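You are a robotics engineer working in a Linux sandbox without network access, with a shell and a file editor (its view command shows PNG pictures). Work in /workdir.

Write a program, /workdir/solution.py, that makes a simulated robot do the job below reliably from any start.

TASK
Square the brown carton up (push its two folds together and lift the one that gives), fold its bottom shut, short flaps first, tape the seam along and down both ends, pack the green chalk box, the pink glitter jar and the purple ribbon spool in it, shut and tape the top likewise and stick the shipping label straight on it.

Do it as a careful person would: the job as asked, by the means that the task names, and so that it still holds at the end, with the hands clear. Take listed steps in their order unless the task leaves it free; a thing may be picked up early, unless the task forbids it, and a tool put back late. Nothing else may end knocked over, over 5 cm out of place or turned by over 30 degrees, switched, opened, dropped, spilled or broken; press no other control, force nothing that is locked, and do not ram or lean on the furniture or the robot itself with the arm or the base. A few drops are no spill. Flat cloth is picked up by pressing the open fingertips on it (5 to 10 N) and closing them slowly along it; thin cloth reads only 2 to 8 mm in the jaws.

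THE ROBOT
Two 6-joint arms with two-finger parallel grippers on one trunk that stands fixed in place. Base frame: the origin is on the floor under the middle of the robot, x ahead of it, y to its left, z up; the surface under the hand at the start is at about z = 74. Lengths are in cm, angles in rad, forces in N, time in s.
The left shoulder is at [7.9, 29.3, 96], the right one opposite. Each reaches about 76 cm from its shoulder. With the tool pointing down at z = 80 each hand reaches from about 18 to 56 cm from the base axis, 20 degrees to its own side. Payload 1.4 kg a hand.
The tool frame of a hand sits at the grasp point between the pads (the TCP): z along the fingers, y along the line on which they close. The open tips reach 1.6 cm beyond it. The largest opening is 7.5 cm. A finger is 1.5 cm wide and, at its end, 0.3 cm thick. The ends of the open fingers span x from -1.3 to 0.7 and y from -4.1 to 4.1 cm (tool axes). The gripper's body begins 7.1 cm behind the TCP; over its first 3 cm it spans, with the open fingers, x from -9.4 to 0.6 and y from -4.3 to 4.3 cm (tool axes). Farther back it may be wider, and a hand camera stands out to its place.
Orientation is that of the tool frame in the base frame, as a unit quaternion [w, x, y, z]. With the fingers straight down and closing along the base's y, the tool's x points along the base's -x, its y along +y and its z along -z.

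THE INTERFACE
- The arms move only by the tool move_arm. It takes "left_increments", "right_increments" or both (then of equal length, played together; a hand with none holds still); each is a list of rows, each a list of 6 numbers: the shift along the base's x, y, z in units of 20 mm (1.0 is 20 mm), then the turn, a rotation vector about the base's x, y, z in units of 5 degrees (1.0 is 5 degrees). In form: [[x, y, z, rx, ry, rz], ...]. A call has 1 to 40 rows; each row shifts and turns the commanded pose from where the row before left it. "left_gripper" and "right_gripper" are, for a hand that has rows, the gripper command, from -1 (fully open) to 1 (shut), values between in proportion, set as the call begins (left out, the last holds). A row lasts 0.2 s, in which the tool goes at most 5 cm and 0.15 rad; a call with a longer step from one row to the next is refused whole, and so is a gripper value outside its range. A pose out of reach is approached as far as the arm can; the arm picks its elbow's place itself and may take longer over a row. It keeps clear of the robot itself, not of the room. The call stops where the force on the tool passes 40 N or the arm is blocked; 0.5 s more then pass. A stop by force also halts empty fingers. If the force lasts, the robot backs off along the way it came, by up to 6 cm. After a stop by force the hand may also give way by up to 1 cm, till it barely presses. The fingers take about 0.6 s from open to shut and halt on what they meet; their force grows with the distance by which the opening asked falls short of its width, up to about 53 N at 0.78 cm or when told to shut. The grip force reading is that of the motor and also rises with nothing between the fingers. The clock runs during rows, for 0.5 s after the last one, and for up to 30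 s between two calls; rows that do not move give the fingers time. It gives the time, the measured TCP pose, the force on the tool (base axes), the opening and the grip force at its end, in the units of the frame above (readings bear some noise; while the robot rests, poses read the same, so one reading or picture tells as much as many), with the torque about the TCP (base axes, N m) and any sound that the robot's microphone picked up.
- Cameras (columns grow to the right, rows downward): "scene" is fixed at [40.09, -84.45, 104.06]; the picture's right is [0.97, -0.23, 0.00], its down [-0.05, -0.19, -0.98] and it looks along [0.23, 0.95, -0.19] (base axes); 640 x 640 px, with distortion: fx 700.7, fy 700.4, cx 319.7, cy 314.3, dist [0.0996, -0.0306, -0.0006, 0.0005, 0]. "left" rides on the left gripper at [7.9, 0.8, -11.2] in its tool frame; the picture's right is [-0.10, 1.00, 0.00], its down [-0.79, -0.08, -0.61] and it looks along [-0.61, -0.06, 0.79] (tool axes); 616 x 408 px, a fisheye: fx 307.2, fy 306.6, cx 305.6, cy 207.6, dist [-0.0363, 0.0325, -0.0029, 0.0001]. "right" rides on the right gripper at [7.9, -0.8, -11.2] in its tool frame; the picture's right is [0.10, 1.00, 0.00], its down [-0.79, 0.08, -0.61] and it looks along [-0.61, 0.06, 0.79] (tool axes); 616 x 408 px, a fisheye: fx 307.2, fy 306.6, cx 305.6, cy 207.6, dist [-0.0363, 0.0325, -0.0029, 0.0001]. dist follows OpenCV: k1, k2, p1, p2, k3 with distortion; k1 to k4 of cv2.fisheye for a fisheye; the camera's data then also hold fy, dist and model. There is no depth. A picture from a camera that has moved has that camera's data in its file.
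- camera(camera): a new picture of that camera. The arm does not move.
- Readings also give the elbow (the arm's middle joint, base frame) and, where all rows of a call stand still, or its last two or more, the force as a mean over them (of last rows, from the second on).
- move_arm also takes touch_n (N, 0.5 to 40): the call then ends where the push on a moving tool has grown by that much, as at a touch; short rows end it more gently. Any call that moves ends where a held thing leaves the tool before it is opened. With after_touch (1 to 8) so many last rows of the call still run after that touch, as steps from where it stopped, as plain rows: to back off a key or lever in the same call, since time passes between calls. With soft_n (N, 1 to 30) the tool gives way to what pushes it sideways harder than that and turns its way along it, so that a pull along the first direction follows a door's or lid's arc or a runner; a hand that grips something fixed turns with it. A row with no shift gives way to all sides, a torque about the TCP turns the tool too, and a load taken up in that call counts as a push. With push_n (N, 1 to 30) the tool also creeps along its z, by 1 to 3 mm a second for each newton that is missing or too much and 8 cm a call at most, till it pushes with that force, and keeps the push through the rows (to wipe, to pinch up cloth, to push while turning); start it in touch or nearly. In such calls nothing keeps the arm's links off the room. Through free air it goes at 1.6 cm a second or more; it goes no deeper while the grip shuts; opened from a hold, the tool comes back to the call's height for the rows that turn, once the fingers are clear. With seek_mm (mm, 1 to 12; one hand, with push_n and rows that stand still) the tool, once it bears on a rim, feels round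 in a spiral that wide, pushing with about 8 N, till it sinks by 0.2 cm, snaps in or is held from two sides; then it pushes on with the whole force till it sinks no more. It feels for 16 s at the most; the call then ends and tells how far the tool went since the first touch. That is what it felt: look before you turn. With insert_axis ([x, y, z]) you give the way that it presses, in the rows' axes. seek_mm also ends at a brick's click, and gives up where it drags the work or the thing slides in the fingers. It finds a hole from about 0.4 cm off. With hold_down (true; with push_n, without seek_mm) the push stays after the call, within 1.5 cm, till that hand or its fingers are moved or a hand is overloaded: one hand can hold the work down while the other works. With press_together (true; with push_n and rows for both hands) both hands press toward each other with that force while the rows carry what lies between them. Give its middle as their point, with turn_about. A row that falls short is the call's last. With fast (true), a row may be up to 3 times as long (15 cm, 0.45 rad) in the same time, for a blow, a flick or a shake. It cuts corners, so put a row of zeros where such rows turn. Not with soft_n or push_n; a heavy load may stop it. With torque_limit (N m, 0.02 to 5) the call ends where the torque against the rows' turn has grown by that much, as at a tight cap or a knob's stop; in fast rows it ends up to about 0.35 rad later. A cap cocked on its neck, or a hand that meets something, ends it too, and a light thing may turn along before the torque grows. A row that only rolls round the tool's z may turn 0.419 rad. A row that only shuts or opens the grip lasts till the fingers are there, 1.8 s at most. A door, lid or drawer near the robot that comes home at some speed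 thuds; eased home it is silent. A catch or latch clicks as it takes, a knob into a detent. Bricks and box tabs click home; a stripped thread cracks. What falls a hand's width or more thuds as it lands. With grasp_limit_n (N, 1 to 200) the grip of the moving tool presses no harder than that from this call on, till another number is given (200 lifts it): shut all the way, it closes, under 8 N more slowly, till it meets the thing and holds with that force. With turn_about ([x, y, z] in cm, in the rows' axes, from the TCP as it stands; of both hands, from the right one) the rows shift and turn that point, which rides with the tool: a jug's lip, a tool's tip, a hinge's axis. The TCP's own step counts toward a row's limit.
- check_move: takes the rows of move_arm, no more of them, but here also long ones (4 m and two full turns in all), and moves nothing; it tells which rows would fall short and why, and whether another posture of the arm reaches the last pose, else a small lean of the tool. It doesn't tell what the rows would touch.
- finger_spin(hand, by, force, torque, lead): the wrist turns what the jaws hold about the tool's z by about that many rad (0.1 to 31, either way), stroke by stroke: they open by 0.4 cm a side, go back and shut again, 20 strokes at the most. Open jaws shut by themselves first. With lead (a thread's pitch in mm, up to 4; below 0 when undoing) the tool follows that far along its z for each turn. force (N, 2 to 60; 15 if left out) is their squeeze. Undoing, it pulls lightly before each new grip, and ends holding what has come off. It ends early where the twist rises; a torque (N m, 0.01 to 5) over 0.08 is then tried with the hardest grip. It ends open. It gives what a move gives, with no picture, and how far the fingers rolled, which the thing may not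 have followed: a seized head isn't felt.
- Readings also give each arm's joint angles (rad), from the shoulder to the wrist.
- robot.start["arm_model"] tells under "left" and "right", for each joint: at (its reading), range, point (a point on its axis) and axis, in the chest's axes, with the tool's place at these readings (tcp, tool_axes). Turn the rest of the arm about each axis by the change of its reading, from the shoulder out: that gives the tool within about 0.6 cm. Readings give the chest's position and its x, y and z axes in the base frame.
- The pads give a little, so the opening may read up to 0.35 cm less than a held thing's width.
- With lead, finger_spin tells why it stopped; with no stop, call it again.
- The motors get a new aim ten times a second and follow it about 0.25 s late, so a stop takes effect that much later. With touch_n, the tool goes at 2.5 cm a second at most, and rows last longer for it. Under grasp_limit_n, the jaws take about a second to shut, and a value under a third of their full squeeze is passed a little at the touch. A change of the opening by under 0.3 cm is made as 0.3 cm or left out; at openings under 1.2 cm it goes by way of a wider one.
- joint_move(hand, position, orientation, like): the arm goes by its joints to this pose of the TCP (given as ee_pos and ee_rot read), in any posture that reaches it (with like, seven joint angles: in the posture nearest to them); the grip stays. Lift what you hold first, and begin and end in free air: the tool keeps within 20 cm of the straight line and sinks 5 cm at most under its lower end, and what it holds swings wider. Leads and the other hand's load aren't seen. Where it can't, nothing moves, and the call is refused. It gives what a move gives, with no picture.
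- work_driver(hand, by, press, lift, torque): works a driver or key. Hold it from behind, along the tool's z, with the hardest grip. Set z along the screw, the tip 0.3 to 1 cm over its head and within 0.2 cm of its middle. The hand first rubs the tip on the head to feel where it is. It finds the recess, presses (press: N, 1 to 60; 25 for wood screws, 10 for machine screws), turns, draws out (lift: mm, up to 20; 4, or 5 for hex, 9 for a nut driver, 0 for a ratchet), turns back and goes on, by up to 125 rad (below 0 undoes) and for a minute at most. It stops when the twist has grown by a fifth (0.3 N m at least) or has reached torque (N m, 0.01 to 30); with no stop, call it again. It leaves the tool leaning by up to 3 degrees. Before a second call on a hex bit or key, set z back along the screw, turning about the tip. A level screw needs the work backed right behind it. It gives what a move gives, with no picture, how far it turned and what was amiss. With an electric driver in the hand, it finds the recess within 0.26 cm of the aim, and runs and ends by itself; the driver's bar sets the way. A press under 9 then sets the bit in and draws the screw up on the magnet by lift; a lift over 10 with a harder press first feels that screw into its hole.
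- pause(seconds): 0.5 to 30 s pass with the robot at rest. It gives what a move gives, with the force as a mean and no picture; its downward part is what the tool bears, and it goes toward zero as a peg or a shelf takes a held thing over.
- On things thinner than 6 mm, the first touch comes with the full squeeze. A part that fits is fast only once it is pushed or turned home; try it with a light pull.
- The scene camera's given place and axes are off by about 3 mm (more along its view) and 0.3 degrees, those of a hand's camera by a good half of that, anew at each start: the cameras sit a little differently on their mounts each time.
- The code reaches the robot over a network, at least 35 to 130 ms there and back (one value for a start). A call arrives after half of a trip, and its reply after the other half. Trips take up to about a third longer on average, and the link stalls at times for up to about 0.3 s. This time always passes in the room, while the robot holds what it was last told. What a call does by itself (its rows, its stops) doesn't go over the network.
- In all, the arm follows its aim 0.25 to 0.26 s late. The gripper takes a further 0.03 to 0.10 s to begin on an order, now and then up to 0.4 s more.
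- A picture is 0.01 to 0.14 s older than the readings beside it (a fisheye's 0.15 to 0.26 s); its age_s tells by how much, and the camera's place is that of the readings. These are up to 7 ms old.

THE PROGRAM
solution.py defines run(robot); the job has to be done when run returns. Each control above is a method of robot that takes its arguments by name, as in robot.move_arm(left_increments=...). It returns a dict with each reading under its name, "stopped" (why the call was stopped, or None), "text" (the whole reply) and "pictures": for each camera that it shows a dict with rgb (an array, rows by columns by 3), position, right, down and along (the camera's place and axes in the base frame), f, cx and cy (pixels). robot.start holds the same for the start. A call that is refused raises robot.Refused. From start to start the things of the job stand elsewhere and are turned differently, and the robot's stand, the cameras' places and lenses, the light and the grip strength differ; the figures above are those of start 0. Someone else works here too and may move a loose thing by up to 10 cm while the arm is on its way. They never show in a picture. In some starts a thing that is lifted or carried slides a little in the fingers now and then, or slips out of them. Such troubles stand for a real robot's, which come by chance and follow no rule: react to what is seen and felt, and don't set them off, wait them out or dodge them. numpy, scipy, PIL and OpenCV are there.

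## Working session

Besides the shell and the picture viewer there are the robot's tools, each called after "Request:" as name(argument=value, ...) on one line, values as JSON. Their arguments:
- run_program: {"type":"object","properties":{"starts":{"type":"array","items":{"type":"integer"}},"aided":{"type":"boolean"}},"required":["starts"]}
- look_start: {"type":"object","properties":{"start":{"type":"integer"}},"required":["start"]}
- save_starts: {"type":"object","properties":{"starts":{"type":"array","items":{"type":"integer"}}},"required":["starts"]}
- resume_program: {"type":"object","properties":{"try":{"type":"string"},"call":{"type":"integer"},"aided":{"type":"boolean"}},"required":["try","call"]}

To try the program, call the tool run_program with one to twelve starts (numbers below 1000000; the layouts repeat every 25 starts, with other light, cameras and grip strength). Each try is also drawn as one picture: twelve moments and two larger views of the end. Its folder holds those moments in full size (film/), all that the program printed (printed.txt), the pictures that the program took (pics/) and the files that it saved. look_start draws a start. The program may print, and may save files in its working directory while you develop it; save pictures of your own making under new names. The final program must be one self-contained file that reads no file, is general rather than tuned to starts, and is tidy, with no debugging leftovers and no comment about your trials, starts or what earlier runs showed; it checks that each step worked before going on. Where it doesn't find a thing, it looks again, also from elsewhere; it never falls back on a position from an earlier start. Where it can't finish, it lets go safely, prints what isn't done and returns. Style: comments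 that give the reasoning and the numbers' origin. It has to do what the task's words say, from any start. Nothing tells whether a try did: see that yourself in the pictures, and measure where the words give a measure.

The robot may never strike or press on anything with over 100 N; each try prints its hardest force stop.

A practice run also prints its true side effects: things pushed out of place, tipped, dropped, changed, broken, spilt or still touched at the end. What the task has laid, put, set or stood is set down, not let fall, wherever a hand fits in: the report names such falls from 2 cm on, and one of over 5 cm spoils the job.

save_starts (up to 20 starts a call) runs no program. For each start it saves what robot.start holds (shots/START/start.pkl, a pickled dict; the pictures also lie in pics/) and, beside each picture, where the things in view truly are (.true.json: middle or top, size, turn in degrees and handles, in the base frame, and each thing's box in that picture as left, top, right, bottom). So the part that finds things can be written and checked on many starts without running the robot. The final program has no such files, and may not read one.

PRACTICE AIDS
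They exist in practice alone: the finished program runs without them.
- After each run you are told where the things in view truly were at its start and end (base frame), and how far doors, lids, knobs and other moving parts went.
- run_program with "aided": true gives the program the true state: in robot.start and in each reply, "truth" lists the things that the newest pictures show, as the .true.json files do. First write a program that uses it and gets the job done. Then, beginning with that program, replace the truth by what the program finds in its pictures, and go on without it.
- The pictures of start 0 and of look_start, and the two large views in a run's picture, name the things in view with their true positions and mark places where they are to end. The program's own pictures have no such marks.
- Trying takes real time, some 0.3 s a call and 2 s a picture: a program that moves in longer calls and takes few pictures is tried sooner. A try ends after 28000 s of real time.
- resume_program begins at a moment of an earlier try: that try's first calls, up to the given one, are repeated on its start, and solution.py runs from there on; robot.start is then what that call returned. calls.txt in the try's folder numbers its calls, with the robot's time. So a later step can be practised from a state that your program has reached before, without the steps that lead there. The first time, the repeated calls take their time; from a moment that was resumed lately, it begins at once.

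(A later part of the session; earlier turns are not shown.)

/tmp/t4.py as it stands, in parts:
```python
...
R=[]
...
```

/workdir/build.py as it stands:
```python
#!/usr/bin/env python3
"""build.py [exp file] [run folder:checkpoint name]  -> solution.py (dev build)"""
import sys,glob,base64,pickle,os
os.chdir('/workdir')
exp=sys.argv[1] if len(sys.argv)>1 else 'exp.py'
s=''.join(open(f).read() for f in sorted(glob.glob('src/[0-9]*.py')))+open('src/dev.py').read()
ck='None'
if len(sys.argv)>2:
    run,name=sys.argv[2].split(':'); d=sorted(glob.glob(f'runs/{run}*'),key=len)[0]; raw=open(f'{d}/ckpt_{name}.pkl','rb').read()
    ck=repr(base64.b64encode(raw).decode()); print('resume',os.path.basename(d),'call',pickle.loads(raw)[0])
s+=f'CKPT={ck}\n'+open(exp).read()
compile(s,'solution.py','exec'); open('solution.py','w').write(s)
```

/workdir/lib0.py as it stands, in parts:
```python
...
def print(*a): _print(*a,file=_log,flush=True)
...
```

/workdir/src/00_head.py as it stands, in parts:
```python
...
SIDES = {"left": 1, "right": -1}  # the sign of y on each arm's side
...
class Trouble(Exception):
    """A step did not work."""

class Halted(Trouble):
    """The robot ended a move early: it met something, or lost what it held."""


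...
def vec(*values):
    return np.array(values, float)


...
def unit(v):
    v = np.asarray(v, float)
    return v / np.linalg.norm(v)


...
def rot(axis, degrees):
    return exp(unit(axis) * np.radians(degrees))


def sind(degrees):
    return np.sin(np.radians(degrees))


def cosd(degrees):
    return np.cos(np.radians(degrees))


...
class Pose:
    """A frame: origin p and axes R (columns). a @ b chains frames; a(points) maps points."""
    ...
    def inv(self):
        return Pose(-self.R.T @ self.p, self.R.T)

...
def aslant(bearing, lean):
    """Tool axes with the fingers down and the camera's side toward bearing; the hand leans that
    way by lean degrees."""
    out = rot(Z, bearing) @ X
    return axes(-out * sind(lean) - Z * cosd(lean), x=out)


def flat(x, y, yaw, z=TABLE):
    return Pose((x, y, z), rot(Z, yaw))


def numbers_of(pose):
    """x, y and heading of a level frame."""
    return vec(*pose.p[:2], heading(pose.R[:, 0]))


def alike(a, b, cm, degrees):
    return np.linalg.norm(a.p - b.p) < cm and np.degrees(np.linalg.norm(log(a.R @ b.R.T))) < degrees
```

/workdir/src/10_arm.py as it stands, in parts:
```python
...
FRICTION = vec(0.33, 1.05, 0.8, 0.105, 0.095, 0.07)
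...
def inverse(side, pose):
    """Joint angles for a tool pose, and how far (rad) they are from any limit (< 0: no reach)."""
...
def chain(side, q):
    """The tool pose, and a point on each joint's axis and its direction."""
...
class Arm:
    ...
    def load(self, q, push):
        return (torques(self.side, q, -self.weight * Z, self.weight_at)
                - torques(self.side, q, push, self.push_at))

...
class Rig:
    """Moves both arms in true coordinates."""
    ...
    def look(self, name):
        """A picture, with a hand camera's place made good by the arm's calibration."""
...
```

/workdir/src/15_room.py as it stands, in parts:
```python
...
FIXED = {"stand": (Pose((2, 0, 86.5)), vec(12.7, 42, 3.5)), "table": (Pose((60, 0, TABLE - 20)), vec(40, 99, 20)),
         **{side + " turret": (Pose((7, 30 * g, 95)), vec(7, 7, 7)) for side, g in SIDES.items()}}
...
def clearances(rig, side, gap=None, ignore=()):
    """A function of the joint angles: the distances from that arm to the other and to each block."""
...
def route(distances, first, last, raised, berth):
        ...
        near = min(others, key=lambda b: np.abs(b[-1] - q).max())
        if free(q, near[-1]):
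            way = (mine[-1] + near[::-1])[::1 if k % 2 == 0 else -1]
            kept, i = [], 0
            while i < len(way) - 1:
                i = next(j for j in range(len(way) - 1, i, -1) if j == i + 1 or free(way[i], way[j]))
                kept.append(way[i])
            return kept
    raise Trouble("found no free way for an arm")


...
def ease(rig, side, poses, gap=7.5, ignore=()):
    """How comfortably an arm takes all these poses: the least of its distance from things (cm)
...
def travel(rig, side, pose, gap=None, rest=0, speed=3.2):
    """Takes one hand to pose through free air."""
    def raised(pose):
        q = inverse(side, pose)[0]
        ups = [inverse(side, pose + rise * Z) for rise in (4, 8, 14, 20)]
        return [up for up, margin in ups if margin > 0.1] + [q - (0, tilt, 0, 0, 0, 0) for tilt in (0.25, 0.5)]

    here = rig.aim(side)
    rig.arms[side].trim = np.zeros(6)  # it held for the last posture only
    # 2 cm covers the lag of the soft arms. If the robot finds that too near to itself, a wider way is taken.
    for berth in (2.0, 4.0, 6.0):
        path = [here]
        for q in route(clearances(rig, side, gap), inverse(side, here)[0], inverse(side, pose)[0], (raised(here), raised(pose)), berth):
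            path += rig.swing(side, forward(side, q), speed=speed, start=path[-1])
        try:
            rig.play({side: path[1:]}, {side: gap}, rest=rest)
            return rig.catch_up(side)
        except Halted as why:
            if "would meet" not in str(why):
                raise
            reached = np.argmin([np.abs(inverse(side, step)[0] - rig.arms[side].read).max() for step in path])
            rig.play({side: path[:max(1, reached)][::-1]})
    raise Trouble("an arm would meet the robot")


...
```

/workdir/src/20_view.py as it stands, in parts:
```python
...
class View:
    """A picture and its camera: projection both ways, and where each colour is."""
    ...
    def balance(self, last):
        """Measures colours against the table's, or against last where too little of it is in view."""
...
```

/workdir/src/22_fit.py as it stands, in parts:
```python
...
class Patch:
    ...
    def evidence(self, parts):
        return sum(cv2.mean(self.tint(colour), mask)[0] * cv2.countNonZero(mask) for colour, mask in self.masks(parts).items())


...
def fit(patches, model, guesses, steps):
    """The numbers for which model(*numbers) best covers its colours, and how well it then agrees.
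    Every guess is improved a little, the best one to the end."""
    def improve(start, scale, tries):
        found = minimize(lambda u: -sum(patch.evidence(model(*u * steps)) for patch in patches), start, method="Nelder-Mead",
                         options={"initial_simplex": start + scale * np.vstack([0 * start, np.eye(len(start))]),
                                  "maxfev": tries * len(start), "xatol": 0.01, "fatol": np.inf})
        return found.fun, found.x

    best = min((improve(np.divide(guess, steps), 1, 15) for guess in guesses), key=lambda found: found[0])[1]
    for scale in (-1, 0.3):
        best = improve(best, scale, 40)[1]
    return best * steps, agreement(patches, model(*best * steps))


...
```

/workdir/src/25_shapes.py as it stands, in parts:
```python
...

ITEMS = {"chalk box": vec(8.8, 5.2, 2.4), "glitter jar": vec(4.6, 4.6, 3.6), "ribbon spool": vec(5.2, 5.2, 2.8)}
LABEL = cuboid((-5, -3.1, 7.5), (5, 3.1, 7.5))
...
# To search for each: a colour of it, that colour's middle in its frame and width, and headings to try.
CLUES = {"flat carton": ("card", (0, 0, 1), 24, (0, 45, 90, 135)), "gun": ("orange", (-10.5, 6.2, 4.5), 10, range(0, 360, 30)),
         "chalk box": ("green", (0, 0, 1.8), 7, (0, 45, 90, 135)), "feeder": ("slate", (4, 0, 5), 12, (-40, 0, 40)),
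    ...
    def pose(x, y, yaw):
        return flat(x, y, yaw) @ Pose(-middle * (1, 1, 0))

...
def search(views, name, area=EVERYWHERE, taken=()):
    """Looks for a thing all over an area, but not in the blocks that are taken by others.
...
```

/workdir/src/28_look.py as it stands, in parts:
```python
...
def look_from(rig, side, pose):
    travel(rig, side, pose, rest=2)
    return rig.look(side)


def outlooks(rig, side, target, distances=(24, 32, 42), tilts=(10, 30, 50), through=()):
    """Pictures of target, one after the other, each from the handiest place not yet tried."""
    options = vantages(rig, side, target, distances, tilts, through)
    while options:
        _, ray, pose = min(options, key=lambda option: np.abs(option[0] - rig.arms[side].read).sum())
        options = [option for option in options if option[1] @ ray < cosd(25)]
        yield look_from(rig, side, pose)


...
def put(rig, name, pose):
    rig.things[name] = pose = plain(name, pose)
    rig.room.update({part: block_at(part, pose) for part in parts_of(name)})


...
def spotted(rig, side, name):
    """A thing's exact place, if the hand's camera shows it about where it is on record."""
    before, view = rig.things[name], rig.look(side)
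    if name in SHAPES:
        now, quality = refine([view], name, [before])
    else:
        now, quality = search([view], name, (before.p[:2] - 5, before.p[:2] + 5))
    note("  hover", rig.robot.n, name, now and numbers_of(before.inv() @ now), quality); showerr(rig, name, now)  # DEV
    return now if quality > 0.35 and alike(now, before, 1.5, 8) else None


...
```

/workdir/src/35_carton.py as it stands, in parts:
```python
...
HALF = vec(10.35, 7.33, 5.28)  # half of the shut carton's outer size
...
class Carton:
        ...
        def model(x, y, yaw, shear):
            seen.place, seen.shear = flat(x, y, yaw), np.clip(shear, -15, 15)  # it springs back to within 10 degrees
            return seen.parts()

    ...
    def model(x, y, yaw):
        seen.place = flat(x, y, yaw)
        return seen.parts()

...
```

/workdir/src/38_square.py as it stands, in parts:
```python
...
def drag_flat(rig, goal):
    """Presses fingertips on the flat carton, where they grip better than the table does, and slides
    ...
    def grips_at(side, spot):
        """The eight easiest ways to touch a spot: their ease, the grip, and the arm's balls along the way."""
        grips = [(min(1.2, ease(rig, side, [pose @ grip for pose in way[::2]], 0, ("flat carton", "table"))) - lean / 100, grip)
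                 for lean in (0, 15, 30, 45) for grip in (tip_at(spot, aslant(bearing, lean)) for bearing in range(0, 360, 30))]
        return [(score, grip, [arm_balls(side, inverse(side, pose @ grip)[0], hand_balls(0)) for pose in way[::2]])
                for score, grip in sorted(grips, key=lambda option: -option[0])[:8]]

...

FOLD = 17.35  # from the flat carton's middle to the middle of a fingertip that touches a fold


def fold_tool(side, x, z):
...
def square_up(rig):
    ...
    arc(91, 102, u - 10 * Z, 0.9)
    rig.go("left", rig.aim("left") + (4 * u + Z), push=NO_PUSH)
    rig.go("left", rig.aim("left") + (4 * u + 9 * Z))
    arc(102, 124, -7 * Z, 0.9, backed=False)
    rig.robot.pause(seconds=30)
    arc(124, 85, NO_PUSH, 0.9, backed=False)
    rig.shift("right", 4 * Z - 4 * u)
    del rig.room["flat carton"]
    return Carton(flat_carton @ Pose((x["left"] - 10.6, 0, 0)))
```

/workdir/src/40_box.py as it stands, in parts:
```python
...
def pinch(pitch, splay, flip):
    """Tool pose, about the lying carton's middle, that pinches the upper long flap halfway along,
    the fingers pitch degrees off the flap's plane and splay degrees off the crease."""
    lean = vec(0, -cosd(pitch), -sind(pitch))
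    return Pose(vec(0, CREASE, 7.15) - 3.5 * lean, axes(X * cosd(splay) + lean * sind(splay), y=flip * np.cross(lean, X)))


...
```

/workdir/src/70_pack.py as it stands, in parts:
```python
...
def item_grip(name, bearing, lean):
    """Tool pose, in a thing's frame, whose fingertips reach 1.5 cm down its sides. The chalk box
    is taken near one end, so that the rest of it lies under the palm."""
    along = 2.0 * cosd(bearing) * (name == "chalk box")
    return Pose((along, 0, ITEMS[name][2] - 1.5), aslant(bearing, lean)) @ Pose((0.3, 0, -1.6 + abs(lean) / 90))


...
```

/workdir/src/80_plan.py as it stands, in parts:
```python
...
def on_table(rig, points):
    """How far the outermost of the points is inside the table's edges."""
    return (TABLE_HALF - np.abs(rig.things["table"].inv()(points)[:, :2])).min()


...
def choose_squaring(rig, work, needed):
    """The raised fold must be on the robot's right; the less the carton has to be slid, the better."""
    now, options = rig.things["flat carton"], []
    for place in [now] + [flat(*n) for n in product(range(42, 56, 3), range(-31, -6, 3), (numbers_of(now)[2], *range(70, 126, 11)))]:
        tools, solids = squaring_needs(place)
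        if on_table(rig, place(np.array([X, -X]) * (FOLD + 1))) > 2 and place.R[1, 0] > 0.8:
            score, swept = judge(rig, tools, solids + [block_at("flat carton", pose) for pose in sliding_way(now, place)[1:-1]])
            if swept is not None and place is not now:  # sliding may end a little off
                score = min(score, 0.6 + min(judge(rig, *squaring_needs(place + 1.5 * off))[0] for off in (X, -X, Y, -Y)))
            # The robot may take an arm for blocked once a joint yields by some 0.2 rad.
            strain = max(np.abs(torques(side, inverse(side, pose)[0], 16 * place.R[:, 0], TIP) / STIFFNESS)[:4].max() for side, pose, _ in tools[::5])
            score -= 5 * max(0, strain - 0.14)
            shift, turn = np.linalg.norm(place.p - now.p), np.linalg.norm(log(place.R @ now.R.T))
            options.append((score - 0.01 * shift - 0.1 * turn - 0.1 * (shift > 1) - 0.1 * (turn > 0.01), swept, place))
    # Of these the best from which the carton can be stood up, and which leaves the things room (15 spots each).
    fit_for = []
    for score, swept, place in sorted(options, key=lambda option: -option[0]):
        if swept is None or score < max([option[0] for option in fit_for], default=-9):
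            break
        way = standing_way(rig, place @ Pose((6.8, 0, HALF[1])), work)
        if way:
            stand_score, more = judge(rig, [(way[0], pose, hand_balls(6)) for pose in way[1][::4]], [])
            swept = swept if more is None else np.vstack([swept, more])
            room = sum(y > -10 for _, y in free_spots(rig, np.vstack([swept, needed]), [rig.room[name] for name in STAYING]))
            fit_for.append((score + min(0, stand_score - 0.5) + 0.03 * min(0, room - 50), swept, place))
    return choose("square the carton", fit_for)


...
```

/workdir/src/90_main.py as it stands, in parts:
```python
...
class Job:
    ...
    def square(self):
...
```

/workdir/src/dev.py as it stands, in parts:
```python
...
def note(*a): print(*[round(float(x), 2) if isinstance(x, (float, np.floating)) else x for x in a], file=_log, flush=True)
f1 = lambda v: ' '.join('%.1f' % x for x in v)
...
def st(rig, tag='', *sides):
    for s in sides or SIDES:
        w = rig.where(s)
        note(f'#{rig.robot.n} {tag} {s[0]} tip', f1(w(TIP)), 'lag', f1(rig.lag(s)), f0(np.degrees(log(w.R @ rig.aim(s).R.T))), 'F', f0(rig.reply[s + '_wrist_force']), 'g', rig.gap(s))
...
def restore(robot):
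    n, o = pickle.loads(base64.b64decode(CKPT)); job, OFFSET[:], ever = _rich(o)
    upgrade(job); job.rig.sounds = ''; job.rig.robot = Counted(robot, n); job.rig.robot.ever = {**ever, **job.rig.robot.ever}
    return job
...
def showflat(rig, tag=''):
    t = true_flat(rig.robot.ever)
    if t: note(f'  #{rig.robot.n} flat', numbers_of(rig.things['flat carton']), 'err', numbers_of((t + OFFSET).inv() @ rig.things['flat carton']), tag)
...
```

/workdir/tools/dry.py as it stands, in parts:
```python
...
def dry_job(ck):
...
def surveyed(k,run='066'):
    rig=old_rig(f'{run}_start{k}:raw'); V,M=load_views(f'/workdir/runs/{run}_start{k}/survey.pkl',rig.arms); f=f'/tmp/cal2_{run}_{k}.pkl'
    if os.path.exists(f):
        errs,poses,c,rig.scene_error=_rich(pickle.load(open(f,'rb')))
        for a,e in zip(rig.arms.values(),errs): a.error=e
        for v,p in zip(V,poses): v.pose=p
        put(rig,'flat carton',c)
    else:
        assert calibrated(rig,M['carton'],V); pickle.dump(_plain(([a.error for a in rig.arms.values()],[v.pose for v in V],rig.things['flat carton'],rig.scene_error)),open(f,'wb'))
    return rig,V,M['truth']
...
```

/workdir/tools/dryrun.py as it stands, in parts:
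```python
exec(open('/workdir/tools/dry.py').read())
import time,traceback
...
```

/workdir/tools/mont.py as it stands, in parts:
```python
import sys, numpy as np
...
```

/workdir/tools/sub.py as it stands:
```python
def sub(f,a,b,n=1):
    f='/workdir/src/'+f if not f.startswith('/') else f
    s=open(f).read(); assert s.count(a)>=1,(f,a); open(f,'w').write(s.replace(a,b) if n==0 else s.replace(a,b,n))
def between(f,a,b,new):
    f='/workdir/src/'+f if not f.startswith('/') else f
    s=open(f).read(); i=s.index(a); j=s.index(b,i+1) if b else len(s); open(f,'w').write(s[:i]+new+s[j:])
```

View /workdir/view/a.png

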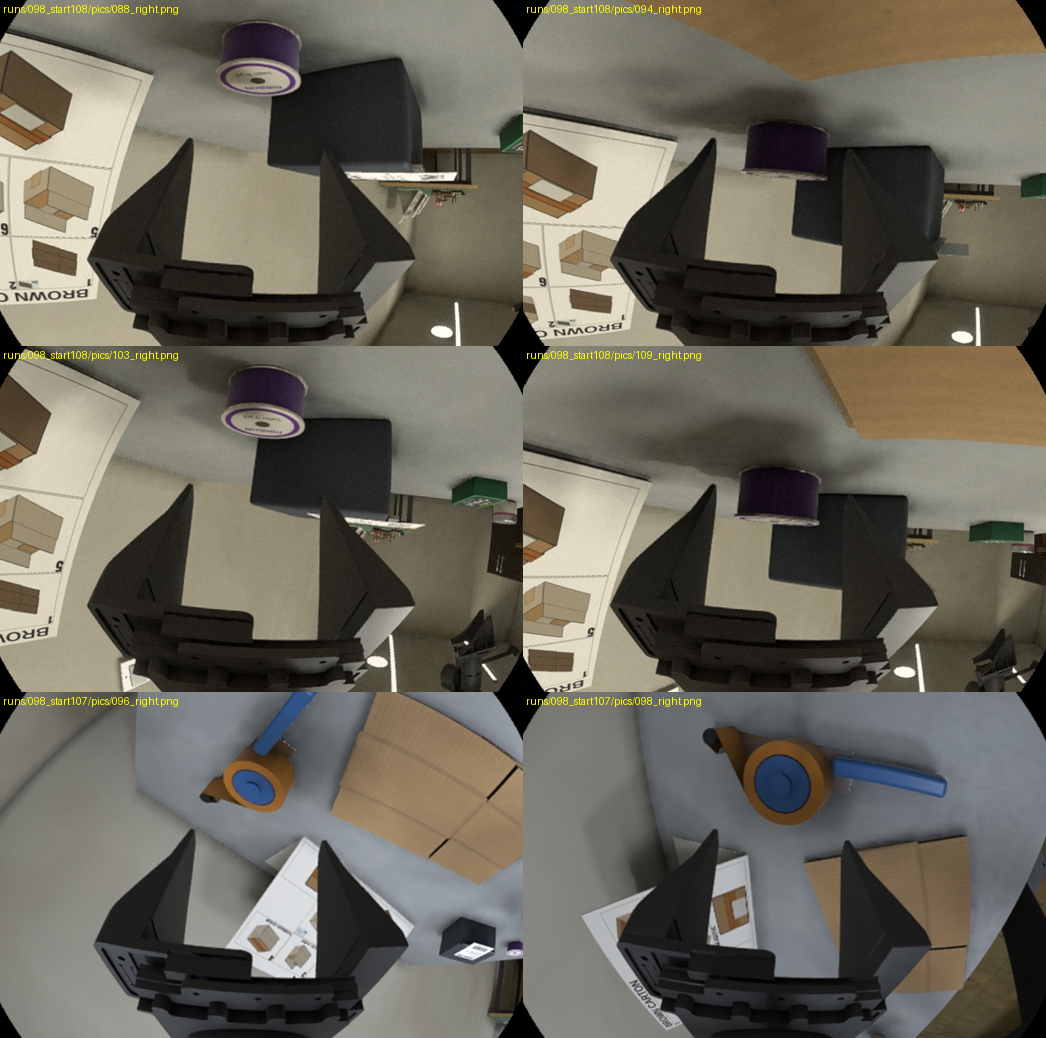

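```bash
cd /workdir && cat > /tmp/e6.py <<'EOF'
exec(open('/workdir/tools/sub.py').read())
sub('22_fit.py','''    Every guess is improved a little, the best one to the end."""
    def improve(start, scale, tries):
        found = minimize(lambda u: -sum(patch.evidence(model(*u * steps)) for patch in patches), start, method="Nelder-Mead",
''','''    The six best guesses are improved a little, the best of these to the end."""
    def cost(u):
        return -sum(patch.evidence(model(*u * steps)) for patch in patches)

    def improve(start, scale, tries):
        found = minimize(cost, start, method="Nelder-Mead",
''')
sub('22_fit.py','''    best = min((improve(np.divide(guess, steps), 1, 15) for guess in guesses), key=lambda found: found[0])[1]
''','''    best = min((improve(start, 1, 15) for start in sorted(np.divide(guesses, steps), key=cost)[:6]), key=lambda found: found[0])[1]
''')
sub('25_shapes.py','10, range(0, 360, 30)),','10, range(0, 360, 5)),')
EOF
python3 /tmp/e6.py; ./build.py; sed -n 11,50p src/20_view.py; cat > /tmp/t5.py <<'EOF'
exec(open('/workdir/tools/dry.py').read())
import json
from PIL import Image
def rawview(run,n):
    f=glob.glob(f'/workdir/runs/{run}/pics/{n}_*.png')[0]; d=json.load(open(f[:-3]+'json')); d['rgb']=np.array(Image.open(f)); v=View(d); v.balance(None); return v
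for n in ('096','098'):
    v=rawview('098_start107',n); p,q=search([v],'gun',(vec(52,-58),vec(84,-26))); print(numbers_of(p),q)
for n in ('088','103'):
    v=rawview('098_start108',n); p0=v.pose
    for dz in np.arange(-1,4.1,0.4):
        v.pose=p0+dz*Z; p,q=search([v],'ribbon spool',(vec(55,-10),vec(75,10)))
        if p: print(n,'%.1f'%dz,p.p[:2],'%.2f'%q,'dist %.1f'%np.linalg.norm(p.p+2.8*Z-v.pose.p),'h %.1f'%(v.pose.p[2]-76.8))
job=dry_job('098_start100:2'); rig=job.rig; put(rig,'flat carton',flat(45.5,-20.9,11.8)); print(numbers_of(job.squaring))
confirm_flat=lambda r:None
_p=Rig.play
def pl(self,paths,*a,**k):
    if len(paths)==2 and len(paths['left'])>5:
        d=clearances(self,'left'); names=['ahead','arm']+list({**FIXED,**self.room})
        for p in paths['left'][::2]:
            q=inverse('left',p)[0]; D=d(q); print(f1(p.p),np.round(q,2).tolist(),[f'{n[:5]}={v:.1f}' for n,v in zip(names,D) if v<3])
    return _p(self,paths,*a,**k)
Rig.play=pl
drag_flat(rig,job.squaring)
EOF
python3 /tmp/t5.py 2>&1 | cut -c1-170
```

```text
class View:
    """A picture and its camera: projection both ways, and where each colour is."""

    def __init__(self, picture, arm=None, reading=None):
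        self.rgb = np.asarray(picture["rgb"])[..., :3]
        self.focal = vec(picture["f"], picture.get("fy", picture["f"]))
        self.centre = vec(picture["cx"], picture["cy"])
        self.dist = np.array(picture.get("dist", np.zeros(5)), float)
        self.fisheye = picture.get("model") == "fisheye"
        self.pose = Pose(picture["position"], np.column_stack([picture[k] for k in ("right", "down", "along")]))
        self.arm = arm
        if arm is not None:
            self.mount = reading.inv() @ self.pose
            self.q, self.flex = arm.read, arm.flex(arm.read, arm.push)
            self.pose = self.placed(arm.error)
        self.hidden = np.zeros(self.rgb.shape[:2], np.uint8)
        self.tints = {}

    def placed(self, error):
        return self.arm.true_pose(self.q, self.flex, error) @ self.mount

    def project(self, points, pose=None):
        pose = pose or self.pose
        local, k = (np.atleast_2d(points) - pose.p) @ pose.R, self.dist
        if self.fisheye:
            r = np.hypot(local[:, 0], local[:, 1]) + 1e-9
            t = np.minimum(np.arctan2(r, local[:, 2]), 1.6)
            xy = local[:, :2] * (t * np.polyval([k[3], k[2], k[1], k[0], 1], t * t) / r)[:, None]
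        else:
            xy = np.clip(local[:, :2] / np.maximum(local[:, 2:], 1e-3), -1.2, 1.2)
            a, b = xy.T
            r2 = a * a + b * b
            xy = xy * np.polyval([k[4], k[1], k[0], 1], r2)[:, None] + np.column_stack(
                [2 * k[2] * a * b + k[3] * (r2 + 2 * a * a), k[2] * (r2 + 2 * b * b) + 2 * k[3] * a * b])
        return xy * self.focal + self.centre

    def sample(self, channel, points):
        """A channel's values where points appear; nil outside the picture."""
        return map_coordinates(channel, self.project(points).T[::-1], order=1)

[ 85.1 -50.1  -1.3] 0.7292840456231964
[ 93.1 -46.6   4.4] 0.21980839292942922
088 -1.0 [65.  -0.3] 0.40 dist 14.7 h 6.0
088 -0.6 [65.  0.] 0.47 dist 15.1 h 6.4
088 -0.2 [65.4  0.7] 0.60 dist 16.0 h 6.8
088 0.2 [66.   1.5] 0.65 dist 17.0 h 7.2
088 0.6 [66.5  2.1] 0.67 dist 17.8 h 7.6
088 1.0 [67.3  2.8] 0.67 dist 19.0 h 8.0
088 1.4 [67.7  3.4] 0.68 dist 19.8 h 8.4
088 1.8 [65.4 -0.2] 0.39 dist 16.3 h 8.8
088 2.2 [65.6  0.1] 0.42 dist 16.9 h 9.2
088 2.6 [66.   0.5] 0.43 dist 17.5 h 9.6
088 3.0 [66.2  1.3] 0.42 dist 18.4 h 10.0
088 3.4 [69.7  6.4] 0.45 dist 23.9 h 10.4
088 3.8 [66.8  2.2] 0.47 dist 19.7 h 10.8
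103 -1.0 [64.7 -0.3] 0.40 dist 14.5 h 5.5
103 -0.6 [65.1  0.4] 0.59 dist 15.5 h 5.9
103 -0.2 [65.5  1.2] 0.64 dist 16.5 h 6.3
103 0.2 [66.   2.3] 0.66 dist 17.7 h 6.7
103 0.6 [66.3  3.3] 0.65 dist 18.8 h 7.1
103 1.0 [66.8  3.9] 0.67 dist 19.7 h 7.5
103 1.4 [65.4 -0.7] 0.38 dist 15.6 h 7.9
103 1.8 [65.6  0. ] 0.39 dist 16.5 h 8.3
103 2.2 [65.9  0.6] 0.41 dist 17.2 h 8.7
103 2.6 [66.   1.5] 0.40 dist 18.1 h 9.1
103 3.0 [66.1  2.1] 0.44 dist 18.8 h 9.5
103 3.4 [66.3  2.7] 0.45 dist 19.6 h 9.9
103 3.8 [66.6  3.1] 0.41 dist 20.2 h 10.3
[ 45. -22.  81.]
56.6 -8.3 79.0 [0.62, 1.13, 1.0, 0.23, 1.41, -0.16] ['flat =2.3']
56.6 -8.3 77.7 [0.62, 1.16, 1.01, 0.2, 1.41, -0.16] ['table=2.2', 'flat =0.9']
56.6 -8.3 76.3 [0.62, 1.18, 1.01, 0.17, 1.41, -0.16] ['table=0.9', 'flat =-0.4']
  dry#4 pl:21  l m=0.89 flat carton=-1.1 r m=0.41 flat carton=-0.7
  dry#5 pl:21  l m=0.89 flat carton=-1.1 r m=0.41 flat carton=-0.7
55.7 -7.8 75.7 [0.63, 1.15, 1.12, 0.1, 1.46, -0.11] ['table=0.2', 'flat =-0.0']
54.1 -6.9 75.7 [0.65, 1.07, 1.29, 0.0, 1.56, -0.01] ['table=0.2', 'flat =-0.2']
52.3 -6.2 75.7 [0.68, 1.0, 1.42, -0.06, 1.66, 0.09] ['table=0.2', 'flat =-0.6']
50.4 -5.7 75.7 [0.72, 0.95, 1.52, -0.09, 1.77, 0.21] ['table=0.2', 'flat =-1.1']
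48.4 -5.3 75.7 [0.76, 0.91, 1.59, -0.1, 1.88, 0.32] ['table=0.2', 'flat =-1.1']
46.9 -5.3 75.7 [0.8, 0.89, 1.62, -0.08, 1.96, 0.42] ['table=0.2', 'flat =-1.1']
45.4 -5.3 75.7 [0.83, 0.88, 1.65, -0.04, 2.04, 0.53] ['table=0.2', 'flat =-1.1']
  dry#6 pl:21  l m=0.94 flat carton=-1.1 r m=0.48 flat carton=-0.7
  dry#7 pl:21  l m=1.00 flat carton=-1.1 r m=0.75 flat carton=-0.7
  dry#8 pl:21  l m=1.00 flat carton=-1.1 r m=0.75 flat carton=-0.7
  dry#9 pl:21  l m=1.00 flat carton=-0.1 r m=0.63 flat carton=0.3
```

```bash
cd /workdir && cat > /tmp/t6.py <<'EOF'
exec(open('/workdir/tools/dry.py').read())
for q in ([0.63,1.15,1.12,0.1,1.46,-0.11],[0.68,1.0,1.42,-0.06,1.66,0.09],[0.8,0.89,1.62,-0.08,1.96,0.42],[0.36,0.35,1.51,1.27,1.58,0.36]):
    pose,P,D=chain('left',np.array(q)); J=np.vstack([np.cross(D,pose.p-P).T/100,D.T]); F=np.linalg.inv(J.T)[:3]
    print(np.round(np.linalg.norm(F,axis=0),1), np.round(F@FRICTION,1))
EOF
python3 /tmp/t6.py; sed -n 119,130p runs/098_start100/calls.txt | cut -c1-250; grep -E "flat \[" runs/098_start100/log.txt | cut -c1-100; ls runs/098_start100/pics | grep png | awk -F_ '$1>=140 && $1<=165' | tr '\n' ' '; ls runs/098_start100
```

```text
[1.9 4.9 9.1 5.1 1.3 1.3] [-2.2  0.6 -2. ]
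[2.  4.1 7.  4.3 1.4 1.4] [-1.8  0.4 -2.2]
[2.1 3.9 6.1 4.1 1.4 1.8] [-1.7  0.4 -2.4]
[2.8 4.  6.5 4.2 0.  2.8] [-0.4 -1.  -2.8]
119 253.0 s move_arm
120 256.5 s move_arm
121 264.1 s move_arm
122 267.9 s move_arm
123 268.1 s camera
124 269.9 s move_arm
125 271.1 s move_arm
126 273.3 s move_arm
127 274.3 s move_arm
128 275.7 s move_arm
129 276.9 s move_arm
130 278.5 s move_arm
  #103 flat [49.  -9.1  2.8] err [0.1 0.  1.6] 2
  #118 flat [ 45.5 -20.9  11.8] err [ 0.2 -0.   1.9] 2
  #139 flat [ 46.7 -21.2  20.5] err [ 0.2 -0.1  1.4] 2
  #155 flat [ 48.6 -21.9  42.3] err [ 0.1 -0.1  1.4] 2
  #171 flat [ 45.4 -21.8  79.4] err [-0.  -0.3  1.5] 2
140_scene.png 146_scene.png 160_left.png 162_right.png 163_scene.png calls.txt
ckpt_1.pkl
ckpt_10.pkl
ckpt_11.pkl
ckpt_12.pkl
ckpt_2.pkl
ckpt_3.pkl
ckpt_4.pkl
ckpt_5.pkl
ckpt_6.pkl
ckpt_7.pkl
ckpt_8.pkl
ckpt_9.pkl
film
film.png
log.txt
pics
printed.txt
see_202.pkl
see_217.pkl
see_242.pkl
see_255.pkl
see_270.pkl
see_285.pkl
see_356.pkl
see_371.pkl
see_386.pkl
see_399.pkl
see_423.pkl
see_448.pkl
see_470.pkl
see_483.pkl
see_496.pkl
see_520.pkl
see_535.pkl
see_550.pkl
see_620.pkl
see_665.pkl
solution.py
survey.pkl
tape0.pkl
tape1.pkl
```

```bash
cd /workdir && ls runs/098_start100/film; rm -f view/a.png; python3 tools/mont.py view/a.png 2 0.8 runs/098_start100/pics/140_scene.png runs/098_start100/pics/146_scene.png
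```

```text
00_0s.png
01_108s.png
02_264s.png
03_440s.png
04_613s.png
05_764s.png
06_925s.png
07_1025s.png
08_1092s.png
09_1143s.png
10_1321s.png
11_1418s.png
```

View /workdir/view/a.png

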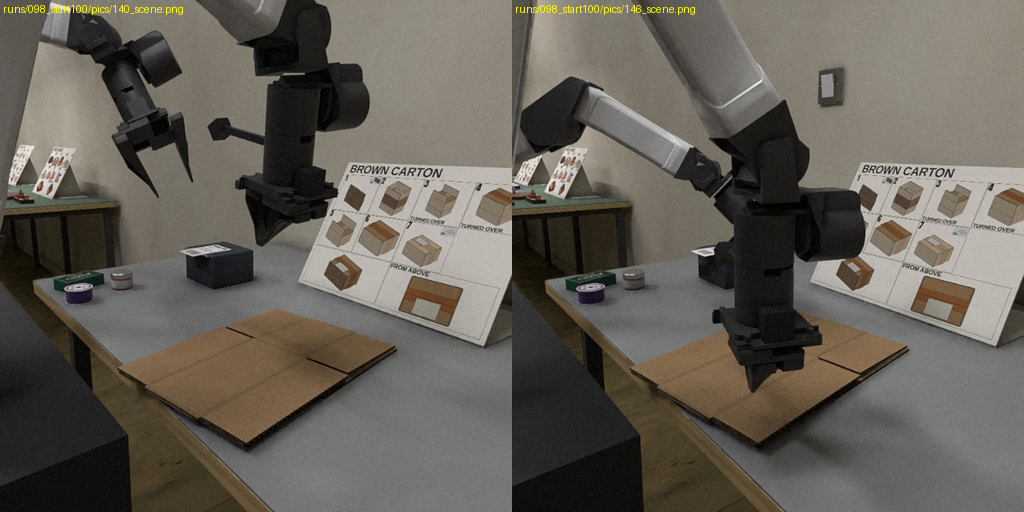

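```bash
cd /workdir && cat > exp.py <<'EOF'
def experiment(robot):
    job=restore(robot); rig=job.rig
    _p=Rig.play; cnt=[0]
    def pl(self,paths,*a,**k):
        if len(paths)==2 and len(paths['left'])>8:
            cnt[0]+=1
            d=clearances(self,'left'); names=['ahead','arm']+list({**FIXED,**self.room})
            for i in range(0,len(paths['left']),2):
                _p(self,{s:P[i:i+2] for s,P in paths.items()})
                st(self,str(i)); showflat(self); note([f'{n[:5]}={v:.1f}' for n,v in zip(names,d(self.arms['left'].read)) if v<4], np.round(self.arms['left'].read,2).tolist())
            self.look('scene'); raise SystemError
        return _p(self,paths,*a,**k)
    Rig.play=pl
    job.square()
EOF
./build.py exp.py 098_start100:2
```

```text
resume 098_start100 call 98
```

Request:
resume_program(try="098_start100", call=98, aided=true)

```text
start 100: the program ran to its end; ended at 277 s after 35 calls; force stops 0; side effects: prize carton back top is still touched; picture: runs/099_start100/film.png
truly, at the start (base frame, cm): green chalk box middle [38.4, 12.1, 75.2], turned -21.0 degrees; brown carton inside top [55.8, -5.4, 81.3], turned -179.0 degrees; pink glitter jar middle [42.3, 25.2, 75.8], turned -174.0 degrees; purple ribbon spool middle [49.7, 12.1, 75.4], turned 71.0 degrees; shipping label middle [58.8, 17.5, 81.5], turned -90.0 degrees; brown carton right top flap middle [39.1, -18.5, 74.4], turned to -0.0 degrees (shut 90.0, open 0.0); brown carton back top flap middle [42.1, -18.8, 75.1], turned to 0.0 degrees (shut 90.0, open 0.0); brown carton right wall middle [38.9, -10.3, 74.4], turned to 2.0 degrees (shut 90.0, open 0.0); brown carton back wall middle [41.9, -10.2, 75.1], turned to 178.0 degrees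 (shut 90.0, open 0.0); brown carton right bottom flap middle [38.7, -2.0, 74.4], turned to -0.0 degrees (shut 90.0, open 0.0); brown carton back bottom flap middle [41.7, -1.6, 75.1], turned to 0.0 degrees (shut 90.0, open 0.0); brown carton front top flap middle [56.1, -18.5, 74.2], turned to 0.0 degrees (shut 90.0, open 0.0); brown carton left top flap middle [59.1, -18.0, 74.8], turned to 0.0 degrees (shut 90.0, open 0.0); brown carton left wall middle [58.9, -9.8, 74.8], turned to 2.0 degrees (shut 90.0, open 0.0); brown carton left bottom flap middle [58.7, -1.5, 74.8], turned to 0.0 degrees (shut 90.0, open 0.0); label feeder middle [62.1, 17.5, 77.7], turned -90.0 degrees
truly, at the end (base frame, cm): green chalk box middle [35.3, 31.5, 75.2], turned 19.0 degrees; brown carton inside top [50.9, -15.6, 81.7], turned -146.0 degrees; pink glitter jar middle [42.3, 25.2, 75.8], turned -174.0 degrees; purple ribbon spool middle [32.3, 21.9, 75.4], turned 72.0 degrees; shipping label middle [58.8, 17.5, 81.5], turned -90.0 degrees; brown carton right top flap middle [43.9, -35.4, 74.2], turned to -0.0 degrees (shut 90.0, open 0.0); brown carton front bottom flap middle [48.8, -11.9, 74.5], turned to -0.1 degrees (shut 90.0, open 0.0); brown carton back top flap middle [46.6, -34.1, 74.9], turned to 0.5 degrees (shut 90.0, open 0.0); brown carton left bottom flap middle [51.5, -10.6, 75.2], turned to 0.5 degrees (shut 90.0, open 0.0); brown carton right wall middle [39.4, -28.5, 74.2], turned to 2.0 degrees (shut 90.0, open 0.0); brown carton back wall middle [41.9, -26.9, 74.9], turned to 178.0 degrees (shut 90.0, open 0.0); brown carton left wall middle [56.0, -17.5, 75.3], turned to 2.0 degrees (shut 90.0, open 0.0); brown carton back bottom flap middle [37.1,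 -19.7, 74.9], turned to 0.0 degrees (shut 90.0, open 0.0); brown carton right bottom flap middle [34.8, -21.7, 74.2], turned to 0.0 degrees (shut 90.0, open 0.0); brown carton front top flap middle [58.3, -26.3, 74.5], turned to 0.0 degrees (shut 90.0, open 0.0); brown carton left top flap middle [60.6, -24.4, 75.3], turned to 0.0 degrees (shut 90.0, open 0.0)
truly, parts that move: brown carton right top flap turns from 90 (shut) to 0 (open) degrees: -0 at the start, -0.1 to -0 on the way, -0 at the end; brown carton back top flap turns from 90 (shut) to 0 (open) degrees: 0 at the start, 0 to 0.5 on the way, 0.5 at the end; brown carton right wall turns from 90 (shut) to 0 (open) degrees: 2 at the start, 2 to 2 on the way, 2 at the end; brown carton back wall turns from 90 (shut) to 0 (open) degrees: 178 at the start, 178 to 178 on the way, 178 at the end; brown carton right bottom flap turns from 90 (shut) to 0 (open) degrees: -0 at the start, -0 to -0 on the way, 0 at the end; brown carton back bottom flap turns from 90 (shut) to 0 (open) degrees: 0 at the start, 0 to 0 on the way, 0 at the end; brown carton front top flap turns from 90 (shut) to 0 (open) degrees: 0 at the start, 0 to 0.1 on the way, 0 at the end; brown carton left top flap turns from 90 (shut) to 0 (open) degrees: 0 at the start, 0 to 0 on the way, 0 at the end
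```

```bash
cd /workdir && d=$(ls -d runs/099*); cut -c1-130 $d/log.txt | head -50
```

```text
  sees flat carton [48.8 -9.1  2.6] 0.96 3
  #103 flat [49.  -9.1  2.9] err [0.1 0.1 1.7] 2
  sees flat carton [ 45. -21.  13.] 0.92 3
  #118 flat [ 45.4 -21.1  12.5] err [ 0.2 -0.2  1. ] 2
#126 0 l tip 56.4 -8.6 75.7 lag 0.8 -0.5 1.1 (-1 -2 0) F (5 -3 5) g 0.0
#126 0 r tip 33.6 -32.8 75.1 lag -0.8 0.8 0.5 (1 2 1) F (-4 4 10) g 0.0
  #126 flat [ 45.  -22.   52.5] err [-0.4 -1.  41. ] 
['table=2.3', 'flat =1.0'] [0.67, 1.07, 1.26, -0.07, 1.53, -0.07]
#127 2 l tip 54.8 -7.7 75.8 lag 0.8 -0.5 1.2 (-2 -2 0) F (6 -4 4) g 0.0
#127 2 r tip 34.0 -33.3 75.0 lag -1.8 1.6 0.4 (4 3 1) F (-5 4 10) g 0.0
  #127 flat [ 45.  -22.   52.5] err [-0.5 -0.9 39.2] 
['table=2.4', 'flat =1.1'] [0.7, 1.0, 1.39, -0.13, 1.63, 0.03]
#128 4 l tip 52.8 -6.5 74.9 lag 0.6 -0.1 0.3 (-1 -1 0) F (7 -4 1) g 0.0
#128 4 r tip 35.6 -34.8 74.8 lag -1.8 1.3 0.2 (3 3 0) F (-4 3 5) g 0.0
  #128 flat [ 45.  -22.   52.5] err [-0.8 -0.3 35. ] 
['table=1.4', 'flat =0.1'] [0.73, 0.96, 1.52, -0.19, 1.74, 0.14]
#129 6 l tip 51.4 -6.1 74.9 lag 1.1 -0.1 0.3 (-1 -2 1) F (6 -3 2) g 0.0
#129 6 r tip 37.5 -36.0 74.7 lag -1.6 1.0 0.1 (2 3 0) F (-4 2 7) g 0.0
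  #129 flat [ 45.  -22.   52.5] err [-1.3  0.3 29.5] 
['table=1.4', 'flat =0.1'] [0.77, 0.92, 1.59, -0.21, 1.85, 0.25]
#130 8 l tip 49.6 -5.6 74.9 lag 1.0 0.0 0.3 (-1 -2 1) F (5 -2 1) g 0.0
#130 8 r tip 39.0 -36.9 74.7 lag -1.8 1.0 0.1 (2 4 0) F (-6 3 7) g 0.0
  #130 flat [ 45.  -22.   52.5] err [-1.7  0.9 25.7] 
['table=1.3', 'flat =-0.0'] [0.81, 0.89, 1.64, -0.2, 1.95, 0.36]
#131 10 l tip 48.4 -5.5 75.0 lag 1.3 0.0 0.4 (-1 -2 1) F (6 -3 1) g 0.0
#131 10 r tip 40.8 -37.5 74.7 lag -1.9 0.8 0.1 (1 4 0) F (-8 2 6) g 0.0
  #131 flat [ 45.  -22.   52.5] err [-2.   1.4 21.3] 
['table=1.3', 'flat =-0.0'] [0.84, 0.88, 1.66, -0.16, 2.03, 0.47]
#132 12 l tip 47.5 -5.3 75.0 lag 1.1 0.1 0.4 (-1 -2 1) F (4 -2 0) g 0.0
#132 12 r tip 41.7 -37.8 74.7 lag -1.9 0.8 0.1 (1 4 0) F (-7 1 7) g 0.0
  #132 flat [ 45.  -22.   52.5] err [-2.2  1.7 19.3] 
['table=1.2', 'flat =-0.1'] [0.86, 0.87, 1.67, -0.14, 2.07, 0.52]
CRASH SystemError()
TROUBLE  ['square:drag_flat(rig, self.squaring)', 'drag_flat:move(way[1:], rest=2)', 'move:rig.play({side: [path[k * len(path) // 
```

```bash
cd /workdir && cat > /tmp/e7.py <<'EOF'
exec(open('/workdir/tools/sub.py').read())
sub('38_square.py','''        grips = [(min(1.2, ease(rig, side, [pose @ grip for pose in way[::2]], 0, ("flat carton", "table"))) - lean / 100, grip)
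''','''        borne = on_table(rig, np.array([pose(spot) for pose in way])) / 2  # beyond the table's edge the carton would tip
        grips = [(min(1.2, borne, ease(rig, side, [pose @ grip for pose in way[::2]], 0, ("flat carton", "table"))) - lean / 100, grip)
''')
sub('00_head.py','''class Halted(Trouble):''','''class NoWay(Trouble):
    """An arm cannot get to a pose from where it is."""


class Halted(Trouble):''')
sub('15_room.py','raise Trouble("found no free way for an arm")','raise NoWay("found no free way for an arm")')
sub('15_room.py','raise Trouble("an arm would meet the robot")','raise NoWay("an arm would meet the robot")')
sub('28_look.py','''        yield look_from(rig, side, pose)
''','''        with suppress(NoWay):
            yield look_from(rig, side, pose)
''')
sub('28_look.py','''    return now if quality > 0.35 and alike(now, before, 1.5, 8) else None
''','''    if quality < 0.35 or not alike(now, before, 1.5, 8):
        return None
    # The flatter the line of sight, the less it tells of a small thing's distance.
    ray = unit(before.p - view.pose.p) * (1, 1, 0) * (name in ITEMS)
    return now + (before.p - now.p) @ ray * ray
''')
sub('70_pack.py','''    along = 2.0 * cosd(bearing) * (name == "chalk box")
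    return Pose((along, 0, ITEMS[name][2] - 1.5), aslant(bearing, lean)) @ Pose((0.3, 0, -1.6 + abs(lean) / 90))
''','''    along = 2.0 * (name == "chalk box") - max(0, lean - 20) / 35  # fingers that lie flat reach past the middle
    at = rot(Z, bearing) @ vec(along, 0, ITEMS[name][2] - 1.5)
    return Pose(at, aslant(bearing, lean)) @ Pose((0.3, 0, -1.6 + abs(lean) / 90))
''')
sub('80_plan.py','place @ Pose((6.8, 0, HALF[1]))','place @ Pose((SQUARED, 0, HALF[1]))')
sub('38_square.py','''FOLD = 17.35  # from the flat carton's middle to the middle of a fingertip that touches a fold
''','''FOLD = 17.35  # from the flat carton's middle to the middle of a fingertip that touches a fold
SQUARED = 8.3  # from there to the squared carton's: 6.8 by its sizes, and the left hand gives way by the rest
''')
sub('38_square.py','''Carton(flat_carton @ Pose((x["left"] - 10.6, 0, 0)))''','''Carton(flat_carton @ Pose(SQUARED * X))''')
EOF
python3 /tmp/e7.py; cp tools/exp_all.py exp.py; ./build.py; grep -n "look_from" src/*.py; cat > /tmp/t7.py <<'EOF'
exec(open('/workdir/tools/dry.py').read())
job=dry_job('098_start104:6'); rig=job.rig
for n in ITEMS: rig.room.pop(n,None)
for n in ('feeder','label','gun'): rig.room.pop(n)
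def best(place):
    m=place+HALF[1]*Z; out=[]
    for side,splay,flip,pitch,x in product(SIDES,range(30,151,15),(1,-1),(25,35,45),(0,-5,5)):
        first=m@(pinch(pitch,splay,flip)+x*X); level=(0.6-3.5*sind(pitch))*Z
        e=ease(rig,side,[first+level+7*m.R[:,1],first+level],6,['carton','other arm'])
        out.append((min(e,1.0)-pitch/200-abs(x)/50,side,splay,flip,pitch,x))
    return max(out)
for yaw in (77,105,135):
    print('yaw',yaw)
    for x in (34,40,46,52,58):
        print(x,*['%.1f%s%d,%d,%d,%d'%(b[0],b[1][0],*b[2:]) for b in (best(flat(x,y,yaw)) for y in (-36,-28,-20,-12,-4,4))],sep='\t')
EOF
python3 /tmp/t7.py
```

```text
src/28_look.py:28:def look_from(rig, side, pose):
src/28_look.py:40:            yield look_from(rig, side, pose)
src/30_calib.py:98:                views.append(look_from(rig, side, chosen.pop(nearest)[2]))
yaw 77
34	0.5r150,-1,35,5	0.1r135,-1,45,5	-0.2r135,-1,45,0	-0.3r30,-1,35,5	-0.3r105,-1,35,0	-0.1r90,-1,25,0
40	0.8r150,-1,45,0	0.9r135,-1,25,0	0.9l150,-1,25,0	0.8r90,-1,25,0	0.8r90,-1,25,0	0.8r75,-1,35,0
46	0.9r150,-1,25,0	0.9r135,-1,25,0	0.9r120,-1,25,0	0.9r105,-1,25,0	0.9r105,-1,25,0	0.9r90,-1,25,0
52	0.9r150,-1,25,0	0.9r135,-1,25,0	0.9r120,-1,25,0	0.9r120,-1,25,0	0.9r105,-1,25,0	0.9r90,-1,25,0
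58	0.9r150,-1,25,0	0.9r135,-1,25,0	0.9r120,-1,25,0	0.9r120,-1,25,0	0.9r105,-1,25,0	0.9r90,-1,25,0
yaw 105
34	0.8r75,1,25,-5	0.7r45,1,45,-5	-0.2r90,-1,35,0	-0.3r45,-1,45,0	-0.4r135,-1,35,0	-0.2l75,1,35,0
40	0.9r60,1,25,0	0.7r45,1,35,-5	0.8r30,1,45,0	0.8r120,-1,45,0	0.8r30,1,35,0	0.9l90,1,25,0
46	0.9r90,1,25,0	0.9r150,-1,25,0	0.9r150,-1,25,0	0.9r135,-1,25,0	0.9r135,-1,25,0	0.9r120,-1,25,0
52	0.9r150,-1,25,0	0.9r150,-1,25,0	0.9r150,-1,25,0	0.9r150,-1,25,0	0.9r135,-1,25,0	0.9r120,-1,25,0
58	0.9r150,1,25,0	0.9r150,1,25,0	0.9r150,-1,25,0	0.9r150,-1,25,0	0.9r135,-1,25,0	0.9r120,-1,25,0
yaw 135
34	0.8r90,1,35,0	0.8r105,1,25,-5	0.7r60,1,35,-5	0.8r45,1,45,0	0.9r30,1,25,0	0.9r45,1,25,0
40	0.9r105,1,25,0	0.9r90,1,25,0	0.9r60,1,25,0	0.9r60,1,25,0	0.9r75,1,25,0	0.9r105,-1,25,0
46	0.9r135,1,25,0	0.9r105,1,25,0	0.9r90,1,25,0	0.9r90,1,25,0	0.9r150,-1,25,0	0.9r150,-1,25,0
52	0.9r150,1,25,0	0.9r120,1,25,0	0.9r120,1,25,0	0.9r150,-1,25,0	0.9r150,1,25,0	0.9r150,1,25,0
58	0.9r150,1,25,0	0.9r150,1,25,0	0.9r150,1,25,0	0.9r150,1,25,0	0.9r150,1,25,0	0.9r150,1,25,0
```

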